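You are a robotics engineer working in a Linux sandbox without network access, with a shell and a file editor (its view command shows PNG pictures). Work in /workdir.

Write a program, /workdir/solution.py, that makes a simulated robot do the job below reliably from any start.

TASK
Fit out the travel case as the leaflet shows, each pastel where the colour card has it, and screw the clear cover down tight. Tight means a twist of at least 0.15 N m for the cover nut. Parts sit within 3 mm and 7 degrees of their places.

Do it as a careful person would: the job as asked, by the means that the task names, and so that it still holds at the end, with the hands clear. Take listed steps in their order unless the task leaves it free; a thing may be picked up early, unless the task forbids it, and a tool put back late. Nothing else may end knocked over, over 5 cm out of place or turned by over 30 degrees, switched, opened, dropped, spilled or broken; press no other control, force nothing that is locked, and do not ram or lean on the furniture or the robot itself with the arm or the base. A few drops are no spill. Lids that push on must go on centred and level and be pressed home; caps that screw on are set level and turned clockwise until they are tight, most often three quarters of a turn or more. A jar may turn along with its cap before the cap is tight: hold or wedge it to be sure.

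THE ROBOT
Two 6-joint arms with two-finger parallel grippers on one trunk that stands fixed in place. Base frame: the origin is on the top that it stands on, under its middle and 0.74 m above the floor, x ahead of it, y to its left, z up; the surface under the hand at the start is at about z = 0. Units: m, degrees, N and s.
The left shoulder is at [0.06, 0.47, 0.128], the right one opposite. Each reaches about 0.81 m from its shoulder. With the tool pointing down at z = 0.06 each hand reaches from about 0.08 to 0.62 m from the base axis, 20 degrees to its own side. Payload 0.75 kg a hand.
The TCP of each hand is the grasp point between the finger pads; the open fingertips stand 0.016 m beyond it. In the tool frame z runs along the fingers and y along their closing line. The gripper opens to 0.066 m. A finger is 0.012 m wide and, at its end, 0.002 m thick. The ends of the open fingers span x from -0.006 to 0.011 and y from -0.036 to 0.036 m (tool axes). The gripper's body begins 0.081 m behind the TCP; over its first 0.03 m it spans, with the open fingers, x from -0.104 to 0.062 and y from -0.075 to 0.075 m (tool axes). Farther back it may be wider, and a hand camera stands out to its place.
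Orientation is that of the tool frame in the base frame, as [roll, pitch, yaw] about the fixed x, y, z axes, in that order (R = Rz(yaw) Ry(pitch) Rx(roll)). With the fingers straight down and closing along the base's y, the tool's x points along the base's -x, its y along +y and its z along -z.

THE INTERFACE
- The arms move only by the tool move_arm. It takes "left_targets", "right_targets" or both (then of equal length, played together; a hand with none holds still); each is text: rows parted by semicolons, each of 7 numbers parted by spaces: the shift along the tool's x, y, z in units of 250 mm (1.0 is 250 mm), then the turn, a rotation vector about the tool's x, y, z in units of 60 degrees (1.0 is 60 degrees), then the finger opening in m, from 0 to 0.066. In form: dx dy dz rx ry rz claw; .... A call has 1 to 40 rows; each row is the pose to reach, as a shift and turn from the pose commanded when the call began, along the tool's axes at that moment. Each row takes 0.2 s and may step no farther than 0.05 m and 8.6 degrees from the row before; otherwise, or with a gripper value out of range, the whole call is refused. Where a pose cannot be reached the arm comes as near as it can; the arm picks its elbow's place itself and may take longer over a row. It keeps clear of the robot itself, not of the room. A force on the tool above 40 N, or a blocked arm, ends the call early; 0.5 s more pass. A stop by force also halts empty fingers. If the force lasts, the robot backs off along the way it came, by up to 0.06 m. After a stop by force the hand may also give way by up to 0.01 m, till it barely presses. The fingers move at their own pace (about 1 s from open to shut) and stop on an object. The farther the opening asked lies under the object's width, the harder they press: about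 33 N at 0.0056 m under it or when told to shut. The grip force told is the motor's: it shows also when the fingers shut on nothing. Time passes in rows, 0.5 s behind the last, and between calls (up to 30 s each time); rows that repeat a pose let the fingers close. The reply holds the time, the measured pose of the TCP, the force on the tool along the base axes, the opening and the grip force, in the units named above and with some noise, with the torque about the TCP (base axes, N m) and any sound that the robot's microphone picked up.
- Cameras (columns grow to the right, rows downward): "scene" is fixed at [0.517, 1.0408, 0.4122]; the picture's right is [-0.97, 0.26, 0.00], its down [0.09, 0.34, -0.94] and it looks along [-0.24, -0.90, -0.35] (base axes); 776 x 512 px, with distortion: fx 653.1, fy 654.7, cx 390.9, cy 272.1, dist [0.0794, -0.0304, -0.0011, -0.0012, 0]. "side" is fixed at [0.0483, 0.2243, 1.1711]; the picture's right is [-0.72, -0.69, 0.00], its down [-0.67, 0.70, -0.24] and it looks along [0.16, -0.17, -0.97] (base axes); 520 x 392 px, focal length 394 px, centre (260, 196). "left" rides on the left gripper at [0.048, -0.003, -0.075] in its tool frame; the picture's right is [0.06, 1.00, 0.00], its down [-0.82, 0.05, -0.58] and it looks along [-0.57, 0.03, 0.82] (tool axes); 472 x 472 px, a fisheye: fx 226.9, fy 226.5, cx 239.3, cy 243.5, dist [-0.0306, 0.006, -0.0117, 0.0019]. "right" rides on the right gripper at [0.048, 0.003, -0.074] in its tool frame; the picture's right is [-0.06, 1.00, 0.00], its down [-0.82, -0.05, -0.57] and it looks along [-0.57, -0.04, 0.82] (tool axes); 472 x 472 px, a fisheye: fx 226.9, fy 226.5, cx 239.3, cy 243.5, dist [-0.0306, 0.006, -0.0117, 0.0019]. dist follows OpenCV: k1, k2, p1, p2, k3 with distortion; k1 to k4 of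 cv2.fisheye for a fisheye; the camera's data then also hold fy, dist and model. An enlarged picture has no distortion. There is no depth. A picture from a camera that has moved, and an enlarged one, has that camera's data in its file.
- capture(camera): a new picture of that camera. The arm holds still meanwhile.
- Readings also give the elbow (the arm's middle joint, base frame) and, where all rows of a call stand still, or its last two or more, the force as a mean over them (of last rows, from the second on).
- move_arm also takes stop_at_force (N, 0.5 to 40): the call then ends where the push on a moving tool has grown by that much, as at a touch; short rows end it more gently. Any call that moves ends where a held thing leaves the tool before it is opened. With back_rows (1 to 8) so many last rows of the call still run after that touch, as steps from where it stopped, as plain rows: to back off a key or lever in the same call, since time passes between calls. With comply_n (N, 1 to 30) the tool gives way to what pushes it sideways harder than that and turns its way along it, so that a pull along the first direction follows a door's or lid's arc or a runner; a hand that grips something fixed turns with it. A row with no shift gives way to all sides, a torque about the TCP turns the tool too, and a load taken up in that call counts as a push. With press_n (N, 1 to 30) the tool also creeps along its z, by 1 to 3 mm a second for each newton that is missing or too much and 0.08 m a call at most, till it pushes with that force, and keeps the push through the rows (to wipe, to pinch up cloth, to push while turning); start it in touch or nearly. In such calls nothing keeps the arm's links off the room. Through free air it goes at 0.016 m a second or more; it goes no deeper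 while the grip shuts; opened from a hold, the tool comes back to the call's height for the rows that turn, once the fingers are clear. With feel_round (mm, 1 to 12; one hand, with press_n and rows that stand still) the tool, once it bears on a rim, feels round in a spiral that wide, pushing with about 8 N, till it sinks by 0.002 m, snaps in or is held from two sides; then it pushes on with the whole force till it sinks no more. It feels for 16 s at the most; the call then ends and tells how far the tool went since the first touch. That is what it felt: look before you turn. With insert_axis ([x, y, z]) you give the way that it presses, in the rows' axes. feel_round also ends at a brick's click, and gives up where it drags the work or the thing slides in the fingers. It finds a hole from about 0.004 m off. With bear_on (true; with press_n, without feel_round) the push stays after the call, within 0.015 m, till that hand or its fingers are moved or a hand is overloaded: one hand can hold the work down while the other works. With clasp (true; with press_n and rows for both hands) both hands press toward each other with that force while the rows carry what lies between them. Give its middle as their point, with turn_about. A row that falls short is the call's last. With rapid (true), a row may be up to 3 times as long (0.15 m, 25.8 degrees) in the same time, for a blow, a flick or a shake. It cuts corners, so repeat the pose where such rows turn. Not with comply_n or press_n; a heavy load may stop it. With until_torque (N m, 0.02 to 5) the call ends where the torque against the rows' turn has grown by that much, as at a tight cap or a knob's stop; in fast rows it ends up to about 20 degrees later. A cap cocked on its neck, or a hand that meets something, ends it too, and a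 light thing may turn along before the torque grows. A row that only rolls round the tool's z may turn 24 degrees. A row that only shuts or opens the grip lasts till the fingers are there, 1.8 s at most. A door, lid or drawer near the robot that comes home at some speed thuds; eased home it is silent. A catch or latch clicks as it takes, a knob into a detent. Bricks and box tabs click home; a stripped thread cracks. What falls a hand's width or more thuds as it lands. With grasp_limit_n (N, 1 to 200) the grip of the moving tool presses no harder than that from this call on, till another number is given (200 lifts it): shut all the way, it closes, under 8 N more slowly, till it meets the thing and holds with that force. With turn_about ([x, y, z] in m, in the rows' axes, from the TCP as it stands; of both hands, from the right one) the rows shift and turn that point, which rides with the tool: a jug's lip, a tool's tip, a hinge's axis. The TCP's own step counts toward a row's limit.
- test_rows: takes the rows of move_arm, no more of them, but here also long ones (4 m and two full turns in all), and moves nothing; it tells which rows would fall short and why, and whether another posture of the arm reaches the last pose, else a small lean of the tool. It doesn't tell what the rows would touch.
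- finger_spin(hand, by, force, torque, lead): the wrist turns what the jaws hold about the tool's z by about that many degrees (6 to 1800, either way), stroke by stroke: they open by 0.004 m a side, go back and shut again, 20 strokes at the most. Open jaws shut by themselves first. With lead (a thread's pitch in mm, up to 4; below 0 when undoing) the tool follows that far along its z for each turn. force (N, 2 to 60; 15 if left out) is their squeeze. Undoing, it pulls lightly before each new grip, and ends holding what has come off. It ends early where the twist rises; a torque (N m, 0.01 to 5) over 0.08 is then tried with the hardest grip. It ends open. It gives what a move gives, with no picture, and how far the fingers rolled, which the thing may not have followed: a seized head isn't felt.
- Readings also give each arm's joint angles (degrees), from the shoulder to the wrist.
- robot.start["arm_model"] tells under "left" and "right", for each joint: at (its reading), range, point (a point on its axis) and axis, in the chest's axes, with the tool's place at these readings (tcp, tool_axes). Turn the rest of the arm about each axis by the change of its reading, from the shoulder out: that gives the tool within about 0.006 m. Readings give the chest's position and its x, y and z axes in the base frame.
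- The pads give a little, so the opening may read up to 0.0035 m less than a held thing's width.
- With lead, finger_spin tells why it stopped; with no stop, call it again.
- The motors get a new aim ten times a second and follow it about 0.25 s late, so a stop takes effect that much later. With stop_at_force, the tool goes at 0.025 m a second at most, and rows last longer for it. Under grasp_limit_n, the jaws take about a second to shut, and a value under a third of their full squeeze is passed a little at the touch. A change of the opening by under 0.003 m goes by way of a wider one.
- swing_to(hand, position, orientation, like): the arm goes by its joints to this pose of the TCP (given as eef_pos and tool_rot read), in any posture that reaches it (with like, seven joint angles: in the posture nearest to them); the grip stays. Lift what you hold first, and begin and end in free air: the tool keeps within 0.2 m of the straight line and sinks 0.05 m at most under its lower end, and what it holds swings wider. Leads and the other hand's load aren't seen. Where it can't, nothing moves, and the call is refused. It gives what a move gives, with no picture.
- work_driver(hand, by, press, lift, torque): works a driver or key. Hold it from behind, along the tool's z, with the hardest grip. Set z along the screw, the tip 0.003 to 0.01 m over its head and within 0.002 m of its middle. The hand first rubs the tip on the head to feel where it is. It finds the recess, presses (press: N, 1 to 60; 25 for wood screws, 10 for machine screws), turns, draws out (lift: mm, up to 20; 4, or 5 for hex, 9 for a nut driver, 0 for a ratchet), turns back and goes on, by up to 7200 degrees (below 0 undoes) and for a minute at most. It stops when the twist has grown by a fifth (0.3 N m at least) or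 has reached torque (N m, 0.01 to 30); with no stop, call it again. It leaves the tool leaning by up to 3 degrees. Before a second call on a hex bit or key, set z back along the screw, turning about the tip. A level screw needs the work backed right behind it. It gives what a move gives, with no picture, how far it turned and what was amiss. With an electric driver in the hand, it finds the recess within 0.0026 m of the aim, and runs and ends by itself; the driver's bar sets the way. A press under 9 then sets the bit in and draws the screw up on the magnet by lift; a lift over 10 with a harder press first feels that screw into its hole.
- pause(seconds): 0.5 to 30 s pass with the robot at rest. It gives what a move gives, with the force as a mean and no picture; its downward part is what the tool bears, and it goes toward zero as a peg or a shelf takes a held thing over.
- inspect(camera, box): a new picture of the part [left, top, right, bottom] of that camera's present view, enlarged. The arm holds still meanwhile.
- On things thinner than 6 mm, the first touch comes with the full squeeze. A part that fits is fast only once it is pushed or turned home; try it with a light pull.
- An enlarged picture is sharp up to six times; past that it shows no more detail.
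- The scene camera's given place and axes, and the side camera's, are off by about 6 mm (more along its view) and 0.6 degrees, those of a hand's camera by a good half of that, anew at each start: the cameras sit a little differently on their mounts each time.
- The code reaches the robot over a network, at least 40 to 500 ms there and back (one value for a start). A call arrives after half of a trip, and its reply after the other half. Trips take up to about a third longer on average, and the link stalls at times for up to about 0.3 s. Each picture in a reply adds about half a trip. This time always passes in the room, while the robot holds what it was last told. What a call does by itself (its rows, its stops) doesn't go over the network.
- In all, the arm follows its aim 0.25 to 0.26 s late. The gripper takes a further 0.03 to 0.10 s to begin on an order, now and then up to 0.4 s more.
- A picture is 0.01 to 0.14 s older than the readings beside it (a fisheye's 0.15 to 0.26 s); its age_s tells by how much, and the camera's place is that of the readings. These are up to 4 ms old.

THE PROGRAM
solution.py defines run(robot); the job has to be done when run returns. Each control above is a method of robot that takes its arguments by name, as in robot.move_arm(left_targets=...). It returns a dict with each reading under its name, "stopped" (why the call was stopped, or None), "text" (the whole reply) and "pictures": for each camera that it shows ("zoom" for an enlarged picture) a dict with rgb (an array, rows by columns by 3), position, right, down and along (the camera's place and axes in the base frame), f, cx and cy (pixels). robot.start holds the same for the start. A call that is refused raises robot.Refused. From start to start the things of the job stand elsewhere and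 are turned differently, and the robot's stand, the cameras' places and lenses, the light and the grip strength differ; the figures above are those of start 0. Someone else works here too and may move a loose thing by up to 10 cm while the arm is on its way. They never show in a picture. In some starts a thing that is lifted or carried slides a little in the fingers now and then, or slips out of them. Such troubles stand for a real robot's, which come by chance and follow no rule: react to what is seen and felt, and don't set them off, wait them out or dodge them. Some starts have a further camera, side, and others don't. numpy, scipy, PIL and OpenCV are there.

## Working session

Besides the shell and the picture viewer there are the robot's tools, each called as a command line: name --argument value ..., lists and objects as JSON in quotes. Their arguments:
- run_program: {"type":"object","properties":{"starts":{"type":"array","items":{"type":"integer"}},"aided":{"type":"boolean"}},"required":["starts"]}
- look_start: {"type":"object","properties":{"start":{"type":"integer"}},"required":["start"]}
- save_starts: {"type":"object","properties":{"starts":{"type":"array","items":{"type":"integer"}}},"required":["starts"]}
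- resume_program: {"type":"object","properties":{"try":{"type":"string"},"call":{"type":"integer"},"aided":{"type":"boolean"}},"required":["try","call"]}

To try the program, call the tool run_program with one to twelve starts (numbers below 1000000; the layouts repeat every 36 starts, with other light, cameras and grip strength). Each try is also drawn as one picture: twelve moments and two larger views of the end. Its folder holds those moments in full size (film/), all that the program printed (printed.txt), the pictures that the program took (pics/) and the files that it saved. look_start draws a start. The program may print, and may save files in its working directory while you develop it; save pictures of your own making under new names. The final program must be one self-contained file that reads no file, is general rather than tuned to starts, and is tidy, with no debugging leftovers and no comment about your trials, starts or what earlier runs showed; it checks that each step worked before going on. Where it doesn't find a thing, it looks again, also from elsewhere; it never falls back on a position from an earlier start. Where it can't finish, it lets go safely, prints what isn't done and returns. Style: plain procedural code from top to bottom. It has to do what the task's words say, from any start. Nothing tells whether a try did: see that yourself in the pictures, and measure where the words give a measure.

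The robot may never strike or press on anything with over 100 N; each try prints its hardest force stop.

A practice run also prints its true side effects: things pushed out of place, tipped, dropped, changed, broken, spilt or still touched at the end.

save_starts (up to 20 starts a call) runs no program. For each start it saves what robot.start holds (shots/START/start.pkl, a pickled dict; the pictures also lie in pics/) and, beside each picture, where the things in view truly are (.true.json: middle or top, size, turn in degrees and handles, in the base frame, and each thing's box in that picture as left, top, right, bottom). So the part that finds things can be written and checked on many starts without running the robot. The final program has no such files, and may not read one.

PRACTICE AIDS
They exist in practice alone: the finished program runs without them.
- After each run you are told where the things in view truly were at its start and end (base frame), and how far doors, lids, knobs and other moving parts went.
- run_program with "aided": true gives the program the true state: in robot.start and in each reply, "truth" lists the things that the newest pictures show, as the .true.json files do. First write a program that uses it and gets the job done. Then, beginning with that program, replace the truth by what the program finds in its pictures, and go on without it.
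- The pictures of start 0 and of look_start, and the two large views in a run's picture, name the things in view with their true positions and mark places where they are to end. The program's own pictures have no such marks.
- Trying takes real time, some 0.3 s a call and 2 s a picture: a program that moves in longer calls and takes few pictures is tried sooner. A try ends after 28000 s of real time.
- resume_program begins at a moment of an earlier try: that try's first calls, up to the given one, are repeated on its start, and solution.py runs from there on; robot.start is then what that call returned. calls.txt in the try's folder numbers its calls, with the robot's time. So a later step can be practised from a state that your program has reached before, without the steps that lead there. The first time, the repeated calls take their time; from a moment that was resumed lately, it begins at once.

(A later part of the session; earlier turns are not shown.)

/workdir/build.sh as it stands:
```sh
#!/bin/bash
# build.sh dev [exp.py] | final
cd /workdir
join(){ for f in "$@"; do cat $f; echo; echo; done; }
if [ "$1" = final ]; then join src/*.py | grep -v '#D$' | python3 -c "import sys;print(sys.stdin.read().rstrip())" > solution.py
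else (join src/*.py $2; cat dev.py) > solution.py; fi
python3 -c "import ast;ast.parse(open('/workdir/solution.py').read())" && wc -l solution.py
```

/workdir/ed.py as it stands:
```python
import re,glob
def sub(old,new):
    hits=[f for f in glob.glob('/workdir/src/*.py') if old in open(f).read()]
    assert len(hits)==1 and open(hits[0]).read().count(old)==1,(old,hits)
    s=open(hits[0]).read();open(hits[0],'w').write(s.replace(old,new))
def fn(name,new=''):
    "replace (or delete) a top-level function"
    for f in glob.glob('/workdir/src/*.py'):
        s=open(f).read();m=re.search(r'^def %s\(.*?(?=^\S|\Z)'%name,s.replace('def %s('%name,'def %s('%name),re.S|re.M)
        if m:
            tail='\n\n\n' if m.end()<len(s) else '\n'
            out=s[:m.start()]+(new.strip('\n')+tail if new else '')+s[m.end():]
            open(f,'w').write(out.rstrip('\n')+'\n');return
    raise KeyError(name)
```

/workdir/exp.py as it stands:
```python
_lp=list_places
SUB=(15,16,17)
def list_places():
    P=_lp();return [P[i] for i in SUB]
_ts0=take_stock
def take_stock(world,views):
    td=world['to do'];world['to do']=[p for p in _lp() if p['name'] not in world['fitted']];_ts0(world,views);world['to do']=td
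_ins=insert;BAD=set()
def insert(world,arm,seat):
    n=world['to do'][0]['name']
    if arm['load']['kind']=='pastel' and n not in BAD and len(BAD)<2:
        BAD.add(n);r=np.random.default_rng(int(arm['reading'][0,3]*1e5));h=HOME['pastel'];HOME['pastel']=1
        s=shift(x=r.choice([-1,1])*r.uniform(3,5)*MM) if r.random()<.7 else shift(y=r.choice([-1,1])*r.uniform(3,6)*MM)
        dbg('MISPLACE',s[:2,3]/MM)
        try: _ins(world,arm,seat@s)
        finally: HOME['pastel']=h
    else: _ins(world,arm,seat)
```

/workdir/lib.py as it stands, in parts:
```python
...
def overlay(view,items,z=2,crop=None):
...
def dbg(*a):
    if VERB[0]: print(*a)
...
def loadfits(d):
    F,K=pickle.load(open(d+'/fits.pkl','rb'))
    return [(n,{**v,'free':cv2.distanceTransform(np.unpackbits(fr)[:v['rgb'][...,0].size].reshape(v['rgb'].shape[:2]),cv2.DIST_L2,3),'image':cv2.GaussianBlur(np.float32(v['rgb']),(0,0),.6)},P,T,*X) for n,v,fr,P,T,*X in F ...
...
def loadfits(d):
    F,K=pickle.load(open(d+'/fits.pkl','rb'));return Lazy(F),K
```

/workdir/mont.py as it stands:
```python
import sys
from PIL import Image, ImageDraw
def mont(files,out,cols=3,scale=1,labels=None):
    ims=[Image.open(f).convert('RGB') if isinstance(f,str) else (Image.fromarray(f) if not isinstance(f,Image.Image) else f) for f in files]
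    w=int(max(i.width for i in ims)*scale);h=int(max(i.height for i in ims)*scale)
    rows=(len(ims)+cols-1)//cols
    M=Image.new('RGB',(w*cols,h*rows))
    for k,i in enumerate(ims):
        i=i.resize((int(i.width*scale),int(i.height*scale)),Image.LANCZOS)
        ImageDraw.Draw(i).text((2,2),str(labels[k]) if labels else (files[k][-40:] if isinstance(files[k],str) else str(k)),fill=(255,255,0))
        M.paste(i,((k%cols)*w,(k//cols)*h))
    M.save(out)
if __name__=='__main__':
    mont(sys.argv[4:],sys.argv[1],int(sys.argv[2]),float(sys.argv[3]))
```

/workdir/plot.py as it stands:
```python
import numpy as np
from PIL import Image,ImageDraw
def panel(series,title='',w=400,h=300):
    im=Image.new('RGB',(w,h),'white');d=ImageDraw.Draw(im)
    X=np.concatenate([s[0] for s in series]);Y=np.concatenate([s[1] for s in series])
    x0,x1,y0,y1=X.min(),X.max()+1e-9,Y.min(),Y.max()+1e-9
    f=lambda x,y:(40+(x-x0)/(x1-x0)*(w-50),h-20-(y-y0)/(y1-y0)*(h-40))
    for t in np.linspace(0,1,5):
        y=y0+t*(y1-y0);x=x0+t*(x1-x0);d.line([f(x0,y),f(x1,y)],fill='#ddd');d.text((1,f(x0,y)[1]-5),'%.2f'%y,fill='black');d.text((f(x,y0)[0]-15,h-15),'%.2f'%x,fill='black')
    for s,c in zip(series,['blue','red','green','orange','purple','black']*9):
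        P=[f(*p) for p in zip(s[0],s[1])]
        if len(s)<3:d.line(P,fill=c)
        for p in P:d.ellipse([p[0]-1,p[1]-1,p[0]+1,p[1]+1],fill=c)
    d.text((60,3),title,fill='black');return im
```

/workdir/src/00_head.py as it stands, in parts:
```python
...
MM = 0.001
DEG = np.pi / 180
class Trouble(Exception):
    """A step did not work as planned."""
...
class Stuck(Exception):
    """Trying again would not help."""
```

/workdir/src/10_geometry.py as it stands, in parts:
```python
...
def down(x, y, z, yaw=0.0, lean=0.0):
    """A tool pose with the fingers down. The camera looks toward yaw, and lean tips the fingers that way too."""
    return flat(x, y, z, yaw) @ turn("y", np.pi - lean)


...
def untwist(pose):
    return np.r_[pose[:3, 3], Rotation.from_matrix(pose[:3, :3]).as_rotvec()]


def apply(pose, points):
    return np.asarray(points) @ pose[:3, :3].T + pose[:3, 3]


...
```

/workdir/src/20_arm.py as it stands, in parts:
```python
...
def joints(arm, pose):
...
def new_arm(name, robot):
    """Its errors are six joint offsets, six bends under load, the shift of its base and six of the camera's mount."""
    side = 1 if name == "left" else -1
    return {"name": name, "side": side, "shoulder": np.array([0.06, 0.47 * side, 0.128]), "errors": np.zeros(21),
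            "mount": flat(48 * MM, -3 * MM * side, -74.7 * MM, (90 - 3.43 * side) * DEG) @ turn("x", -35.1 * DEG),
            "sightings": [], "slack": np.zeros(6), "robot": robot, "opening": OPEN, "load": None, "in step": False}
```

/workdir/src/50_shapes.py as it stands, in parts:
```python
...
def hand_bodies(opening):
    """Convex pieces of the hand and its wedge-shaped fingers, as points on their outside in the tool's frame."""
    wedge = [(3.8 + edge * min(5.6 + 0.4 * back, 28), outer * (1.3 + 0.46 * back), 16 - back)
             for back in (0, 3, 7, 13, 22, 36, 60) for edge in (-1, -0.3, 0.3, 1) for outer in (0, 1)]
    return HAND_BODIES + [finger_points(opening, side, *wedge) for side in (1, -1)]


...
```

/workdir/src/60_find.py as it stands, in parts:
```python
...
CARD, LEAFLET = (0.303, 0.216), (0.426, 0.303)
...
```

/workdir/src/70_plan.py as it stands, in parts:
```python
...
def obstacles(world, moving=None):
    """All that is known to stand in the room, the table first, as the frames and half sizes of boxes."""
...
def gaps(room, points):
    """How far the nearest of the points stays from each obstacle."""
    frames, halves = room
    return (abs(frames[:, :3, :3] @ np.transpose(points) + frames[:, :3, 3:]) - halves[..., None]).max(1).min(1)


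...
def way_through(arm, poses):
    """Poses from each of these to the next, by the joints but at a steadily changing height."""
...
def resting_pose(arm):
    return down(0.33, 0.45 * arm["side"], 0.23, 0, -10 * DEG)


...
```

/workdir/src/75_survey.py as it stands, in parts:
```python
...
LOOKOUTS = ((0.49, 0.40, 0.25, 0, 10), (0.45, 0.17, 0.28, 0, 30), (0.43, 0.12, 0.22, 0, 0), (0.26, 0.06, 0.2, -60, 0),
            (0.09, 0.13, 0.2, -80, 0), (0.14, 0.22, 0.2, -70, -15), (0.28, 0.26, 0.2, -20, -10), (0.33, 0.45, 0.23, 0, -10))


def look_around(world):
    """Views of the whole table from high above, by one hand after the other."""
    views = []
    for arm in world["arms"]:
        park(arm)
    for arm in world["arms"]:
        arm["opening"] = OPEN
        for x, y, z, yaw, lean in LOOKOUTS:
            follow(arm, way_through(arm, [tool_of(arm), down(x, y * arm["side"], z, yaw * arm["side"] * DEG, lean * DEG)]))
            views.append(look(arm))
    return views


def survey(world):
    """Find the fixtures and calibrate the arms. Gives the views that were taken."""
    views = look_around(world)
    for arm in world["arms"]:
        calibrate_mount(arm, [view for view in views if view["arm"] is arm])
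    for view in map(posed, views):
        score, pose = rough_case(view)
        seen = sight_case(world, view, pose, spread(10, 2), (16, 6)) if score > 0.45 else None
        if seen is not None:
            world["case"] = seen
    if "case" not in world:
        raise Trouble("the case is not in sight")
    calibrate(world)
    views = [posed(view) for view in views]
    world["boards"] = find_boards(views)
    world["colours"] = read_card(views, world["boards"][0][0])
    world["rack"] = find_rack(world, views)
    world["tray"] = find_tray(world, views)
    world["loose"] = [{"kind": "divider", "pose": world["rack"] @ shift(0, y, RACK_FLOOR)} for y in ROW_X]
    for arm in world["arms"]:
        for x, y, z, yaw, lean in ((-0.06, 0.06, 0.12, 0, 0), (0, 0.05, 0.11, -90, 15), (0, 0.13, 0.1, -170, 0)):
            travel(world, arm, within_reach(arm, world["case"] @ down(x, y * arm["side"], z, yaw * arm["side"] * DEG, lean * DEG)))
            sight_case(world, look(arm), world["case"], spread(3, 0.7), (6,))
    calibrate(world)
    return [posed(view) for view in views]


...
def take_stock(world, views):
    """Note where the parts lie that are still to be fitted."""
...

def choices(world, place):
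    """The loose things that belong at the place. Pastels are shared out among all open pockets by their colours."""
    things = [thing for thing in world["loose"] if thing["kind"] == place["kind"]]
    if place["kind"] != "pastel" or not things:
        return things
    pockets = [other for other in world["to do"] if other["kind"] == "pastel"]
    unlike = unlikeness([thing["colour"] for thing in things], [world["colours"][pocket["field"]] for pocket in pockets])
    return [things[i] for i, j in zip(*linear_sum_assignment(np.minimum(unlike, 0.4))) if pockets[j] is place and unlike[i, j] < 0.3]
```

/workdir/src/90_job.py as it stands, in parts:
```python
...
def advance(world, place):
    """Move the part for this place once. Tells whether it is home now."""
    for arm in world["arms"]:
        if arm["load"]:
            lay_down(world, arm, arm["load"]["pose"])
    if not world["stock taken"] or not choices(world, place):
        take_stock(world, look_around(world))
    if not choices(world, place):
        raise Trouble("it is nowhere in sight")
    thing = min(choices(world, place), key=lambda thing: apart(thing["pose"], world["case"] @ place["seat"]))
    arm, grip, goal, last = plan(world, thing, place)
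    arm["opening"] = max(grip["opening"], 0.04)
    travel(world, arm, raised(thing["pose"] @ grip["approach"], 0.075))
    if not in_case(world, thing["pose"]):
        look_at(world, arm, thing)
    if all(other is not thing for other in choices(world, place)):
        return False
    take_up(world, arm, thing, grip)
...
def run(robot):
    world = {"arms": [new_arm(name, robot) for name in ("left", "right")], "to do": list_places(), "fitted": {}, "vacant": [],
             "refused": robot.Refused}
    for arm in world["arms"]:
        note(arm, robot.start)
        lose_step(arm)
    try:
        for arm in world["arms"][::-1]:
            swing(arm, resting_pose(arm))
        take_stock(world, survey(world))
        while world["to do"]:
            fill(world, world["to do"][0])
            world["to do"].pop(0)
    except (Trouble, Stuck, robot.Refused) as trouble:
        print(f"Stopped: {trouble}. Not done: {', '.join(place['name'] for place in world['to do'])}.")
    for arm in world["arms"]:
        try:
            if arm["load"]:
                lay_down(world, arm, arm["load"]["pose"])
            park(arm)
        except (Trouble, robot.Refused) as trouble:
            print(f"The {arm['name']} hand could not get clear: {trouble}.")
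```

```bash
cd /workdir && python3 - <<'E'
from ed import *
sub('''(0.33, 0.45, 0.23, 0, -10))

''','''(0.33, 0.45, 0.23, 0, -10))
LOOKOUT_CHANGES = ((0, 0, 0, 0, 0), (0, 0.04, 0, 15, 0), (0, 0.02, 0.01, -15, -5), (0, 0.07, 0.02, 0, 0))

''')
sub('def look_around(world):','def look_around(world, change):')
sub('for x, y, z, yaw, lean in LOOKOUTS:','for x, y, z, yaw, lean in np.add(LOOKOUTS, change):')
sub('''def survey(world):
    """Find the fixtures and calibrate the arms. Gives the views that were taken."""
    views = look_around(world)
''','''def survey(world, views):
    """Find the fixtures and calibrate the arms. Gives the views with their cameras placed anew."""
    world.pop("rack", None)
''')
sub('''def choices(world, place):''','''def get_bearings(world):
    """Find the fixtures and the parts, if need be by looking again from elsewhere."""
    for change in LOOKOUT_CHANGES:
        try:
            take_stock(world, survey(world, look_around(world, change)))
            return
        except Trouble as trouble:
            reason = trouble
    raise Stuck(reason)


def choices(world, place):''')
sub('''        take_stock(world, survey(world))
''','''        get_bearings(world)
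''')
sub('''    if not world["stock taken"] or not choices(world, place):
        take_stock(world, look_around(world))
    if not choices(world, place):
        raise Trouble("it is nowhere in sight")
''','''    for change in LOOKOUT_CHANGES:
        if not world["stock taken"] or not choices(world, place):
            take_stock(world, look_around(world, change))
    if not choices(world, place):
        raise Stuck(f"the {place['kind']} is nowhere in sight")
''')
E
cat > exp5.py <<'E'
_fr=find_tray;_n=[0]
def find_tray(world,views):
    _n[0]+=1
    if _n[0]==1: raise Trouble('test')
    return _fr(world,views)
def fill(world,place):
    if place['name']!='divider 1': return
    def show(): dbg('LOOSE',[(p['name'][:3],[np.round(t['pose'][:2,3]/MM).astype(int).tolist() for t in choices(world,p)]) for p in world['to do'][3:-1]])
    show()
    for c in LOOKOUT_CHANGES: take_stock(world,look_around(world,c));show()
E
./build.sh dev exp5.py; python3 - <<'E'
from lib import *
for n in('left','right'):
    a=new_arm(n,None)
    for c in LOOKOUT_CHANGES:
        Q=np.array([joints(a,down(x,y*a['side'],z,yaw*a['side']*DEG,lean*DEG)) for x,y,z,yaw,lean in np.add(LOOKOUTS,c)])/DEG
        print(n,c,Q.min(0),Q.max(0))
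for d in sorted(glob.glob('runs/033_*')):
    F,K=loadfits(d);w=K['stock'][0][0];room=obstacles(w);P=np.concatenate(hand_bodies(.066));out=[]
    for c in LOOKOUT_CHANGES:
        g=1
        for a in w['arms']:
            way=way_through(a,[resting_pose(a)]+[down(x,y*a['side'],z,yaw*a['side']*DEG,lean*DEG) for x,y,z,yaw,lean in np.add(LOOKOUTS,c)])
            g=min(g,min(gaps(room,apply(p,P)).min() for p in way))
        out.append(round(g/MM))
    print(d,out)
E
```

```text
1589 solution.py
left (0, 0, 0, 0, 0) [-84.96   1.02  28.73  -3.62  77.45 -46.76] [ -3.76  45.97  94.59  21.61 105.3   -1.88]
left (0, 0.04, 0, 15, 0) [-84.29  -4.15  42.86  -4.86  82.16 -59.26] [  5.45  37.64 101.85  25.7   99.5   -9.65]
left (0, 0.02, 0.01, -15, -5) [-85.17   2.32  23.32  -2.37  78.17 -26.7 ] [ -2.39  47.97  94.56  10.49 113.19  13.03]
left (0, 0.07, 0.02, 0, 0) [-83.66  -9.59  45.38  -1.91  75.67 -39.26] [  9.32  33.65 102.78  18.7  102.34   9.53]
right (0, 0, 0, 0, 0) [  3.76   1.02  28.73 -21.61  77.45   1.88] [ 84.96  45.97  94.59   3.62 105.3   46.76]
right (0, 0.04, 0, 15, 0) [ -5.45  -4.15  42.86 -25.7   82.16   9.65] [ 84.29  37.64 101.85   4.86  99.5   59.26]
right (0, 0.02, 0.01, -15, -5) [  2.39   2.32  23.32 -10.49  78.17 -13.03] [ 85.17  47.97  94.56   2.37 113.19  26.7 ]
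right (0, 0.07, 0.02, 0, 0) [ -9.32  -9.59  45.38 -18.7   75.67  -9.53] [ 83.66  33.65 102.78   1.91 102.34  39.26]
runs/033_start50 [34, 52, 21, 53]
runs/033_start51 [34, 52, 21, 53]
runs/033_start52 [34, 52, 21, 53]
runs/033_start53 [34, 52, 21, 53]
runs/033_start54 [34, 52, 21, 53]
runs/033_start60 [34, 52, 21, 53]
runs/033_start62 [34, 52, 21, 53]
runs/033_start63 [34, 52, 21, 53]
runs/033_start64 [34, 52, 21, 53]
runs/033_start67 [34, 52, 21, 53]
runs/033_start68 [34, 52, 21, 53]
runs/033_start70 [34, 52, 21, 53]
```

```bash
cd /workdir && python3 -c "
from ed import *
sub('(0, 0.02, 0.01, -15, -5)','(0, 0.04, 0.01, -15, -5)')" && ./build.sh dev exp5.py
```

```text
1589 solution.py
```

run_program --starts '[2,4,26,32,34,14]' --aided true

```text
start 2: the program ran to its end; ended at 370 s after 215 calls; force stops 0; side effects: none; picture: runs/034_start2/film.png
truly, at the start (base frame, m): case divider middle [0.196, 0.0, 0.015], turned 0.0 degrees; case divider middle [0.23, 0.0, 0.015], turned 0.0 degrees; case divider middle [0.264, 0.0, 0.015], turned 0.0 degrees; yellow half stick middle [0.492, -0.309, 0.008], turned 21.0 degrees; orange half stick middle [0.311, -0.373, 0.012], turned 59.0 degrees; red half stick middle [0.126, -0.102, 0.008], turned 1.0 degrees; pink half stick middle [0.353, -0.494, 0.008], turned 165.0 degrees; purple half stick middle [0.261, -0.304, 0.012], turned 171.0 degrees; blue half stick middle [0.109, -0.266, 0.008], turned -2.0 degrees; teal half stick middle [0.274, -0.218, 0.012], turned 115.0 degrees; green half stick middle [0.335, -0.202, 0.012], turned -180.0 degrees; brown half stick middle [0.216, -0.492, 0.008], turned 133.0 degrees; white half stick middle [0.068, -0.097, 0.008], turned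 120.0 degrees; grey half stick middle [0.563, -0.45, 0.008], turned 123.0 degrees; black half stick middle [0.492, -0.244, 0.008], turned -44.0 degrees; clear case cover middle [0.326, 0.388, 0.011], turned -169.0 degrees
truly, at the end (base frame, m): case divider middle [0.196, 0.0, 0.015], turned 0.0 degrees; case divider middle [0.23, 0.0, 0.015], turned 0.0 degrees; case divider middle [0.264, 0.0, 0.015], turned 0.0 degrees; yellow half stick middle [0.492, -0.309, 0.008], turned 21.0 degrees; orange half stick middle [0.311, -0.373, 0.012], turned 59.0 degrees; red half stick middle [0.126, -0.102, 0.008], turned 1.0 degrees; pink half stick middle [0.353, -0.494, 0.008], turned 165.0 degrees; purple half stick middle [0.261, -0.304, 0.012], turned 171.0 degrees; blue half stick middle [0.109, -0.266, 0.008], turned -2.0 degrees; teal half stick middle [0.274, -0.218, 0.012], turned 115.0 degrees; green half stick middle [0.335, -0.202, 0.012], turned -180.0 degrees; brown half stick middle [0.216, -0.492, 0.008], turned 133.0 degrees; white half stick middle [0.068, -0.097, 0.008], turned 120.0 degrees; grey half stick middle [0.563, -0.45, 0.008], turned 123.0 degrees; black half stick middle [0.492, -0.244, 0.008], turned -44.0 degrees; clear case cover middle [0.326, 0.388, 0.011], turned -169.0 degrees

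start 4: the program ran to its end; ended at 356 s after 215 calls; force stops 0; side effects: none; picture: runs/034_start4/film.png
truly, at the start (base frame, m): case divider middle [0.146, 0.15, 0.015], turned 0.0 degrees; case divider middle [0.18, 0.15, 0.015], turned 0.0 degrees; case divider middle [0.214, 0.15, 0.015], turned 0.0 degrees; yellow half stick middle [0.14, 0.048, 0.008], turned 91.0 degrees; orange half stick middle [0.436, -0.124, 0.008], turned 1.0 degrees; red half stick middle [0.213, -0.188, 0.012], turned 85.0 degrees; pink half stick middle [0.086, -0.164, 0.008], turned 136.0 degrees; purple half stick middle [0.074, 0.033, 0.008], turned 79.0 degrees; blue half stick middle [0.588, -0.254, 0.008], turned 130.0 degrees; teal half stick middle [0.346, -0.027, 0.008], turned 0.0 degrees; green half stick middle [-0.005, 0.1, 0.008], turned -74.0 degrees; brown half stick middle [0.236, -0.353, 0.008], turned -47.0 degrees; white half stick middle [0.366, -0.348, 0.008], turned 175.0 degrees; grey half stick middle [0.173, -0.165, 0.008], turned -89.0 degrees; black half stick middle [0.221, -0.118, 0.012], turned 142.0 degrees; clear case cover middle [0.276, 0.482, 0.011], turned -2.0 degrees
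truly, at the end (base frame, m): case divider middle [0.146, 0.15, 0.015], turned 0.0 degrees; case divider middle [0.18, 0.15, 0.015], turned 0.0 degrees; case divider middle [0.214, 0.15, 0.015], turned 0.0 degrees; yellow half stick middle [0.14, 0.048, 0.008], turned 91.0 degrees; orange half stick middle [0.436, -0.124, 0.008], turned 1.0 degrees; red half stick middle [0.213, -0.188, 0.012], turned 85.0 degrees; pink half stick middle [0.086, -0.164, 0.008], turned 136.0 degrees; purple half stick middle [0.074, 0.033, 0.008], turned 79.0 degrees; blue half stick middle [0.588, -0.254, 0.008], turned 130.0 degrees; teal half stick middle [0.346, -0.027, 0.008], turned 0.0 degrees; green half stick middle [-0.005, 0.1, 0.008], turned -74.0 degrees; brown half stick middle [0.236, -0.353, 0.008], turned -47.0 degrees; white half stick middle [0.366, -0.348, 0.008], turned 175.0 degrees; grey half stick middle [0.173, -0.165, 0.008], turned -89.0 degrees; black half stick middle [0.221, -0.118, 0.012], turned 142.0 degrees; clear case cover middle [0.276, 0.482, 0.011], turned -2.0 degrees

start 26: the program ran to its end; ended at 481 s after 249 calls; force stops 0; side effects: none; picture: runs/034_start26/film.png
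truly, at the start (base frame, m): case divider middle [0.196, 0.15, 0.015], turned 0.0 degrees; case divider middle [0.23, 0.15, 0.015], turned 0.0 degrees; case divider middle [0.264, 0.15, 0.015], turned 0.0 degrees; yellow half stick middle [0.106, 0.059, 0.008], turned 80.0 degrees; orange half stick middle [0.157, 0.067, 0.008], turned 110.0 degrees; red half stick middle [0.236, 0.013, 0.008], turned -33.0 degrees; pink half stick middle [0.351, -0.121, 0.012], turned 149.0 degrees; purple half stick middle [0.407, -0.153, 0.012], turned 76.0 degrees; blue half stick middle [0.503, 0.01, 0.008], turned -99.0 degrees; teal half stick middle [0.507, -0.268, 0.008], turned -160.0 degrees; green half stick middle [0.209, -0.205, 0.008], turned 10.0 degrees; brown half stick middle [0.133, -0.193, 0.008], turned -107.0 degrees; white half stick middle [0.339, -0.358, 0.008], turned -113.0 degrees; grey half stick middle [0.485, -0.126, 0.008], turned -78.0 degrees; black half stick middle [0.151, -0.019, 0.008], turned -1.0 degrees; clear case cover middle [0.278, 0.46, 0.011], turned 6.0 degrees
truly, at the end (base frame, m): case divider middle [0.196, 0.15, 0.015], turned 0.0 degrees; case divider middle [0.23, 0.15, 0.015], turned 0.0 degrees; case divider middle [0.264, 0.15, 0.015], turned 0.0 degrees; yellow half stick middle [0.106, 0.059, 0.008], turned 80.0 degrees; orange half stick middle [0.157, 0.067, 0.008], turned 110.0 degrees; red half stick middle [0.236, 0.013, 0.008], turned -33.0 degrees; pink half stick middle [0.351, -0.121, 0.012], turned 149.0 degrees; purple half stick middle [0.407, -0.153, 0.012], turned 76.0 degrees; blue half stick middle [0.503, 0.01, 0.008], turned -99.0 degrees; teal half stick middle [0.507, -0.268, 0.008], turned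 -160.0 degrees; green half stick middle [0.209, -0.205, 0.008], turned 10.0 degrees; brown half stick middle [0.133, -0.193, 0.008], turned -107.0 degrees; white half stick middle [0.339, -0.358, 0.008], turned -113.0 degrees; grey half stick middle [0.485, -0.126, 0.008], turned -78.0 degrees; black half stick middle [0.151, -0.019, 0.008], turned -1.0 degrees; clear case cover middle [0.278, 0.46, 0.011], turned 6.0 degrees

start 32: the program ran to its end; ended at 362 s after 215 calls; force stops 0; side effects: none; picture: runs/034_start32/film.png
truly, at the start (base frame, m): case divider middle [0.146, 0.15, 0.015], turned 0.0 degrees; case divider middle [0.18, 0.15, 0.015], turned 0.0 degrees; case divider middle [0.214, 0.15, 0.015], turned 0.0 degrees; yellow half stick middle [0.154, 0.0, 0.008], turned -139.0 degrees; orange half stick middle [0.491, 0.057, 0.008], turned 32.0 degrees; red half stick middle [0.251, -0.248, 0.012], turned 18.0 degrees; pink half stick middle [0.316, -0.198, 0.012], turned -124.0 degrees; purple half stick middle [0.305, -0.057, 0.012], turned 0.0 degrees; blue half stick middle [0.177, -0.342, 0.008], turned 54.0 degrees; teal half stick middle [0.224, -0.195, 0.012], turned -119.0 degrees; green half stick middle [0.434, -0.197, 0.008], turned 114.0 degrees; brown half stick middle [0.446, -0.299, 0.008], turned -90.0 degrees; white half stick middle [0.211, -0.085, 0.012], turned -167.0 degrees; grey half stick middle [0.301, -0.36, 0.008], turned -176.0 degrees; black half stick middle [0.024, -0.225, 0.008], turned 137.0 degrees; clear case cover middle [0.215, 0.496, 0.011], turned -86.0 degrees
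truly, at the end (base frame, m): case divider middle [0.146, 0.15, 0.015], turned 0.0 degrees; case divider middle [0.18, 0.15, 0.015], turned 0.0 degrees; case divider middle [0.214, 0.15, 0.015], turned 0.0 degrees; yellow half stick middle [0.154, 0.0, 0.008], turned -139.0 degrees; orange half stick middle [0.491, 0.057, 0.008], turned 32.0 degrees; red half stick middle [0.251, -0.248, 0.012], turned 18.0 degrees; pink half stick middle [0.316, -0.198, 0.012], turned -124.0 degrees; purple half stick middle [0.305, -0.057, 0.012], turned 0.0 degrees; blue half stick middle [0.177, -0.342, 0.008], turned 54.0 degrees; teal half stick middle [0.224, -0.195, 0.012], turned -119.0 degrees; green half stick middle [0.434, -0.197, 0.008], turned 114.0 degrees; brown half stick middle [0.446, -0.299, 0.008], turned -90.0 degrees; white half stick middle [0.211, -0.085, 0.012], turned -167.0 degrees; grey half stick middle [0.301, -0.36, 0.008], turned -176.0 degrees; black half stick middle [0.024, -0.225, 0.008], turned 137.0 degrees; clear case cover middle [0.215, 0.496, 0.011], turned -86.0 degrees

start 34: the program ran to its end; ended at 369 s after 215 calls; force stops 0; side effects: none; picture: runs/034_start34/film.png
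truly, at the start (base frame, m): case divider middle [0.146, 0.1, 0.015], turned 0.0 degrees; case divider middle [0.18, 0.1, 0.015], turned 0.0 degrees; case divider middle [0.214, 0.1, 0.015], turned 0.0 degrees; yellow half stick middle [0.212, -0.137, 0.012], turned 44.0 degrees; orange half stick middle [0.461, 0.017, 0.008], turned 56.0 degrees; red half stick middle [0.238, -0.424, 0.008], turned -38.0 degrees; pink half stick middle [0.006, -0.268, 0.008], turned 8.0 degrees; purple half stick middle [-0.009, -0.132, 0.008], turned -172.0 degrees; blue half stick middle [0.12, -0.028, 0.008], turned -90.0 degrees; teal half stick middle [0.134, -0.286, 0.008], turned 144.0 degrees; green half stick middle [0.444, -0.07, 0.008], turned 114.0 degrees; brown half stick middle [0.363, -0.169, 0.012], turned -171.0 degrees; white half stick middle [0.349, -0.239, 0.012], turned -25.0 degrees; grey half stick middle [0.1, -0.128, 0.008], turned -105.0 degrees; black half stick middle [0.334, -0.305, 0.012], turned 47.0 degrees; clear case cover middle [0.229, 0.443, 0.011], turned 98.0 degrees
truly, at the end (base frame, m): case divider middle [0.146, 0.1, 0.015], turned 0.0 degrees; case divider middle [0.18, 0.1, 0.015], turned 0.0 degrees; case divider middle [0.214, 0.1, 0.015], turned 0.0 degrees; yellow half stick middle [0.212, -0.137, 0.012], turned 44.0 degrees; orange half stick middle [0.461, 0.017, 0.008], turned 56.0 degrees; red half stick middle [0.238, -0.424, 0.008], turned -38.0 degrees; pink half stick middle [0.006, -0.268, 0.008], turned 8.0 degrees; purple half stick middle [-0.009, -0.132, 0.008], turned -172.0 degrees; blue half stick middle [0.12, -0.028, 0.008], turned -90.0 degrees; teal half stick middle [0.134, -0.286, 0.008], turned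 144.0 degrees; green half stick middle [0.444, -0.07, 0.008], turned 114.0 degrees; brown half stick middle [0.363, -0.169, 0.012], turned -171.0 degrees; white half stick middle [0.349, -0.239, 0.012], turned -25.0 degrees; grey half stick middle [0.1, -0.128, 0.008], turned -105.0 degrees; black half stick middle [0.334, -0.305, 0.012], turned 47.0 degrees; clear case cover middle [0.229, 0.443, 0.011], turned 98.0 degrees

start 14: the program ran to its end; ended at 396 s after 215 calls; force stops 0; side effects: none; picture: runs/034_start14/film.png
truly, at the start (base frame, m): case divider middle [0.196, 0.1, 0.015], turned 0.0 degrees; case divider middle [0.23, 0.1, 0.015], turned 0.0 degrees; case divider middle [0.264, 0.1, 0.015], turned 0.0 degrees; yellow half stick middle [0.365, -0.28, 0.012], turned -5.0 degrees; orange half stick middle [0.32, -0.151, 0.012], turned -127.0 degrees; red half stick middle [0.364, -0.072, 0.008], turned -1.0 degrees; pink half stick middle [0.171, -0.207, 0.008], turned 176.0 degrees; purple half stick middle [0.183, -0.321, 0.008], turned 30.0 degrees; blue half stick middle [0.113, -0.1, 0.008], turned 175.0 degrees; teal half stick middle [0.408, -0.208, 0.012], turned 25.0 degrees; green half stick middle [0.315, -0.219, 0.012], turned -165.0 degrees; brown half stick middle [0.542, -0.352, 0.008], turned -179.0 degrees; white half stick middle [0.131, 0.023, 0.008], turned -59.0 degrees; grey half stick middle [0.303, -0.312, 0.012], turned 10.0 degrees; black half stick middle [0.354, -0.393, 0.008], turned 22.0 degrees; clear case cover middle [0.388, 0.466, 0.011], turned 97.0 degrees
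truly, at the end (base frame, m): case divider middle [0.196, 0.1, 0.015], turned 0.0 degrees; case divider middle [0.23, 0.1, 0.015], turned 0.0 degrees; case divider middle [0.264, 0.1, 0.015], turned 0.0 degrees; yellow half stick middle [0.365, -0.28, 0.012], turned -5.0 degrees; orange half stick middle [0.32, -0.151, 0.012], turned -127.0 degrees; red half stick middle [0.364, -0.072, 0.008], turned -1.0 degrees; pink half stick middle [0.171, -0.207, 0.008], turned 176.0 degrees; purple half stick middle [0.183, -0.321, 0.008], turned 30.0 degrees; blue half stick middle [0.113, -0.1, 0.008], turned 175.0 degrees; teal half stick middle [0.408, -0.208, 0.012], turned 25.0 degrees; green half stick middle [0.315, -0.219, 0.012], turned -165.0 degrees; brown half stick middle [0.542, -0.352, 0.008], turned -179.0 degrees; white half stick middle [0.131, 0.023, 0.008], turned -59.0 degrees; grey half stick middle [0.303, -0.312, 0.012], turned 10.0 degrees; black half stick middle [0.354, -0.393, 0.008], turned 22.0 degrees; clear case cover middle [0.388, 0.466, 0.011], turned 97.0 degrees
```

```bash
cd /workdir && for d in runs/034_*; do echo $d; cat $d/printed.txt; grep "LOOSE\|STOPPED\|REFUSED" $d/dbg.txt | sed "s/[][(),']//g; s/pas/|/g" | cut -c1-220; done; grep "boxes\|board\|CARD\|card shares" runs/034_start26/dbg.txt | cut -c1-200
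```

```text
runs/034_start14
80 LOOSE | 362 -73 | 318 -152 | 362 -281 | 111 -102 | 180 -322 | 168 -208 | 539 -353 | 313 -220 | 405 -209 | 352 -394 | 300 -312 | 128 22 the 386 465 nut 240 -53 203 262
113 LOOSE | 362 -73 | 318 -152 | 362 -281 | 111 -101 | 180 -321 | 167 -209 | 539 -354 | 313 -220 | 406 -210 | 352 -395 | 300 -313 | 128 22 the 386 465 nut 203 262 239 -53
145 LOOSE | 362 -74 | 318 -153 | 362 -281 | 111 -102 | 180 -322 | 168 -208 | 539 -353 | 313 -221 | 406 -210 | 352 -394 | 300 -312 | 128 21 the 386 465 nut 203 262 239 -53
179 LOOSE | 362 -73 | 318 -152 | 363 -281 | 111 -102 | 180 -322 | 168 -208 | 540 -353 | 312 -220 | 406 -209 | 352 -394 | 299 -313 | 128 22 the 386 465 nut 239 -52 203 262
213 LOOSE | 362 -73 | 318 -152 | 362 -281 | 111 -102 | 180 -321 | 168 -208 | 539 -353 | 313 -220 | 406 -209 | 351 -394 | 300 -312 | 128 22 the 386 465 nut 203 262 240 -52
runs/034_start2
80 LOOSE | 126 -101 | 309 -374 | 491 -311 | 109 -266 | 256 -304 | 350 -496 | 214 -493 | 335 -203 | 273 -219 | 492 -246 | 560 -453 | 68 -96 the 327 387 nut 517 -35 130 6
113 LOOSE | 126 -101 | 309 -374 | 491 -311 | 109 -265 | 259 -304 | 351 -496 | 213 -493 | 334 -203 | 273 -219 | 492 -246 | 561 -453 | 68 -96 the 327 386 nut 517 -35 130 6
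145 LOOSE | 126 -101 | 309 -374 | 491 -311 | 108 -266 | 256 -304 | 350 -495 | 214 -493 | 335 -203 | 273 -219 | 492 -246 | 561 -453 | 68 -96 the 327 387 nut 516 -35 130 6
179 LOOSE | 126 -101 | 310 -374 | 491 -311 | 109 -266 | 260 -305 | 350 -495 | 214 -492 | 335 -203 | 273 -218 | 492 -246 | 561 -453 | 68 -96 the 328 387 nut 517 -35 130 7
213 LOOSE | 126 -101 | 309 -375 | 490 -311 | 109 -265 | 257 -304 | 349 -495 | 214 -492 | 335 -202 | 273 -218 | 491 -246 | 560 -452 | 68 -96 the 327 387 nut 517 -35 130 6
runs/034_start26
114 LOOSE | 232 15 | 152 70 | 101 61 | 498 12 | 402 -151 | 346 -119 | 128 -190 | 204 -202 | 502 -266 | 146 -17 | 480 -125 | 334 -356 the 274 463 nut 160 319 490 112
147 LOOSE | 232 15 | 152 70 | 101 61 | 499 12 | 402 -150 | 346 -119 | 128 -190 | 204 -202 | 502 -267 | 146 -17 | 480 -124 | 334 -355 the 273 463 nut 159 319 490 112
179 LOOSE | 232 15 | 152 70 | 101 61 | 498 12 | 402 -151 | 346 -119 | 128 -190 | 204 -202 | 502 -267 | 147 -17 | 480 -125 | 334 -356 the 273 463 nut 491 112 159 319
213 LOOSE | 232 15 | 152 70 | 101 61 | 499 11 | 402 -151 | 346 -119 | 128 -190 | 204 -202 | 502 -266 | 146 -17 | 480 -125 | 334 -356 the 274 463 nut 159 319 490 112
247 LOOSE | 232 15 | 152 70 | 101 61 | 499 12 | 402 -151 | 346 -119 | 128 -190 | 204 -202 | 502 -266 | 146 -17 | 480 -125 | 334 -356 the 274 463 nut 160 319 491 112
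runs/034_start32
80 LOOSE | 252 -253 | 494 49 | 156 -5 | 177 -347 | 307 -64 | 317 -205 | 446 -306 | 434 -204 | 225 -200 | 25 -229 | 300 -366 | 213 -90 the 220 491 nut 25 109 68 -48
113 LOOSE | 251 -254 | 495 49 | 156 -5 | 177 -347 | 307 -64 | 317 -205 | 446 -306 | 435 -204 | 225 -201 | 24 -229 | 300 -366 | 213 -90 the 220 491 nut 26 109 68 -48
145 LOOSE | 252 -254 | 494 50 | 156 -5 | 177 -347 | 307 -64 | 317 -205 | 446 -306 | 434 -204 | 224 -200 | 25 -229 | 300 -366 | 213 -90 the 220 491 nut 26 110 68 -48
179 LOOSE | 251 -254 | 494 49 | 156 -4 | 177 -347 | 307 -64 | 316 -204 | 446 -306 | 434 -204 | 225 -200 | 25 -229 | 300 -366 | 212 -91 the 221 491 nut 68 -48 26 109
213 LOOSE | 251 -254 | 495 49 | 156 -5 | 177 -347 | 307 -63 | 316 -205 | 446 -306 | 434 -204 | 224 -200 | 26 -228 | 300 -366 | 212 -91 the 220 491 nut 68 -48 26 108
runs/034_start34
80 LOOSE | 237 -424 | 458 19 | 210 -136 | 117 -27 | -11 -132 | 4 -268 | 362 -168 | 442 -68 | 132 -286 | 333 -305 | 97 -128 | 347 -238 the 225 444 nut 51 98 36 220
113 LOOSE | 237 -423 | 458 19 | 209 -136 | 116 -27 | -11 -133 | 3 -268 | 361 -168 | 442 -68 | 132 -286 | 333 -304 | 97 -128 | 347 -238 the 225 444 nut 50 98 36 220
145 LOOSE | 237 -423 | 458 20 | 210 -136 | 117 -27 | -11 -132 | 4 -267 | 362 -168 | 442 -68 | 132 -286 | 332 -305 | 97 -128 | 347 -238 the 225 444 nut 51 98 36 220
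179 LOOSE | 237 -423 | 458 20 | 209 -137 | 117 -27 | -10 -132 | 3 -268 | 361 -168 | 442 -68 | 132 -286 | 332 -304 | 97 -128 | 348 -238 the 225 444 nut 50 98 36 220
213 LOOSE | 237 -424 | 458 19 | 209 -136 | 117 -27 | -10 -133 | 3 -268 | 361 -168 | 442 -67 | 131 -286 | 332 -304 | 97 -128 | 347 -238 the 224 444 nut 50 98 36 220
runs/034_start4
80 LOOSE | 212 -189 | 435 -129 | 142 49 | 585 -261 | 76 34 | 85 -164 | 233 -354 | -2 103 | 347 -31 | 221 -119 | 173 -165 | 361 -352 the 284 480 nut 193 340 444 -1
113 LOOSE | 212 -189 | 435 -129 | 142 49 | 585 -261 | 76 34 | 85 -163 | 233 -354 | -2 103 | 347 -31 | 221 -119 | 173 -165 | 361 -352 the 284 480 nut 193 339 445 -1
145 LOOSE | 212 -189 | 434 -129 | 142 49 | 585 -261 | 76 34 | 85 -164 | 233 -355 | -2 102 | 347 -30 | 221 -119 | 173 -165 | 361 -352 the 285 481 nut 194 340 445 0
179 LOOSE | 212 -189 | 435 -129 | 142 49 | 585 -261 | 76 34 | 85 -163 | 233 -355 | -2 102 | 347 -31 | 221 -119 | 173 -165 | 362 -352 the 284 480 nut 193 340 444 -1
213 LOOSE | 212 -189 | 434 -129 | 142 48 | 585 -261 | 76 34 | 86 -163 | 233 -355 | -3 104 | 347 -31 | 221 -120 | 173 -165 | 361 -352 the 284 480 nut 193 340 445 -1
34 board [56.48 -2.16] -0.97371966
34 card shares [0.68 0.71 0.77 0.78 0.91 0.92 0.91 0.79 0.78 0.79 0.67]
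34 board [52.58  0.22] -0.8697742
66 board [56.48 -2.12] -0.97433144
66 card shares [0.54 0.56 0.63 0.64 0.79 0.79 0.78 0.72 0.72 0.73 0.63]
66 board [52.58  0.22] -0.9680648
66 CARD [0.05 0.04 0.08 0.02 0.02 0.03 0.02 0.02 0.03 0.02 0.02 0.04] [ 0  1  2  3  4  5  6  7  8  9 10 11]
66 boxes [0.84, 0.61]
100 board [56.49 -2.26] -0.96456337
100 card shares [0.64 0.71 0.76 0.75 0.8  0.91 0.9  0.71 0.72 0.72 0.62]
100 board [52.49  0.19] -0.94547975
100 CARD [0.04 0.04 0.05 0.03 0.01 0.05 0.02 0.01 0.02 0.02 0.03 0.06] [ 0  1  2  3  4  5  6  7  8  9 10 11]
100 boxes [0.87, 0.57]
100 boxes [0.58, 0.42]
```

```bash
cd /workdir; ls runs/034_start26/pics | head -8; python3 - <<'E'
import glob,re,numpy as np
M=[];G=[]
for f in sorted(glob.glob('runs/0[23]*/dbg.txt')):
    for l in open(f):
        if ' CARD ' in l:
            a=re.findall(r'\[([^\]]*)\]',l);d=np.array(a[0].split(),float);M.append((d.max(),f[5:17],list(map(int,a[1].split()))==list(range(12))))
        if 'card shares' in l:
            d=np.array(re.findall(r'\[([^\]]*)\]',l)[0].split(),float);G.append((round(np.sort(d)[-1]-np.sort(d)[-4],2),f[5:17],d.tolist()))
print(len(M),sorted(M)[::-1][:8],all(m[2] for m in M))
for g in sorted(G)[:8]: print(g)
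E
python3 - <<'E'
from lib import *
F,K=loadfits('runs/034_start26');ims=[]
for i in range(len(F)):
    if F.F[i][0]=='card':
        n,v,P,T,*X=F[i];print(i,untwist(T)*U);ims.append(overlay(v,[P],1))
cv2.imwrite('v/a.png',np.hstack(ims)[...,::-1])
E
```

```text
000_left.json
000_left.png
000_right.json
000_right.png
000_scene.json
000_scene.png
000_side.json
000_side.png
80 [(np.float64(0.22), '025_start8/d', True), (np.float64(0.22), '025_start31/', True), (np.float64(0.19), '033_start63/', True), (np.float64(0.19), '028_start19/', True), (np.float64(0.19), '027_start19/', True), (np.float64(0.19), '026_start19/', True), (np.float64(0.18), '025_start27/', True), (np.float64(0.18), '025_start18/', True)] True
(np.float64(0.03), '032_start0/d', [0.54, 0.56, 0.6, 0.61, 0.64, 0.64, 0.62, 0.58, 0.57, 0.56, 0.51])
(np.float64(0.05), '024_start24/', [0.52, 0.64, 0.65, 0.65, 0.76, 0.76, 0.76, 0.65, 0.7, 0.71, 0.58])
(np.float64(0.05), '029_start46/', [0.52, 0.58, 0.6, 0.62, 0.69, 0.68, 0.7, 0.65, 0.65, 0.62, 0.54])
(np.float64(0.05), '029_start48/', [0.63, 0.72, 0.71, 0.74, 0.79, 0.79, 0.77, 0.69, 0.69, 0.6, 0.59])
(np.float64(0.05), '033_start51/', [0.54, 0.64, 0.63, 0.65, 0.75, 0.74, 0.74, 0.7, 0.7, 0.66, 0.59])
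(np.float64(0.05), '034_start4/d', [0.47, 0.5, 0.51, 0.46, 0.65, 0.65, 0.65, 0.6, 0.59, 0.58, 0.56])
(np.float64(0.06), '024_start15/', [0.6, 0.69, 0.71, 0.69, 0.8, 0.81, 0.8, 0.73, 0.75, 0.71, 0.64])
(np.float64(0.06), '025_start15/', [0.6, 0.71, 0.72, 0.72, 0.83, 0.82, 0.83, 0.75, 0.74, 0.77, 0.65])
7 [580.83 -73.74   1.27  -5.66 -60.16  -9.55]
15 [579.69 -73.73   1.5   -5.93 -60.36  -9.84]
25 [580.62 -74.31   0.51  -5.84 -60.38  -9.77]
```

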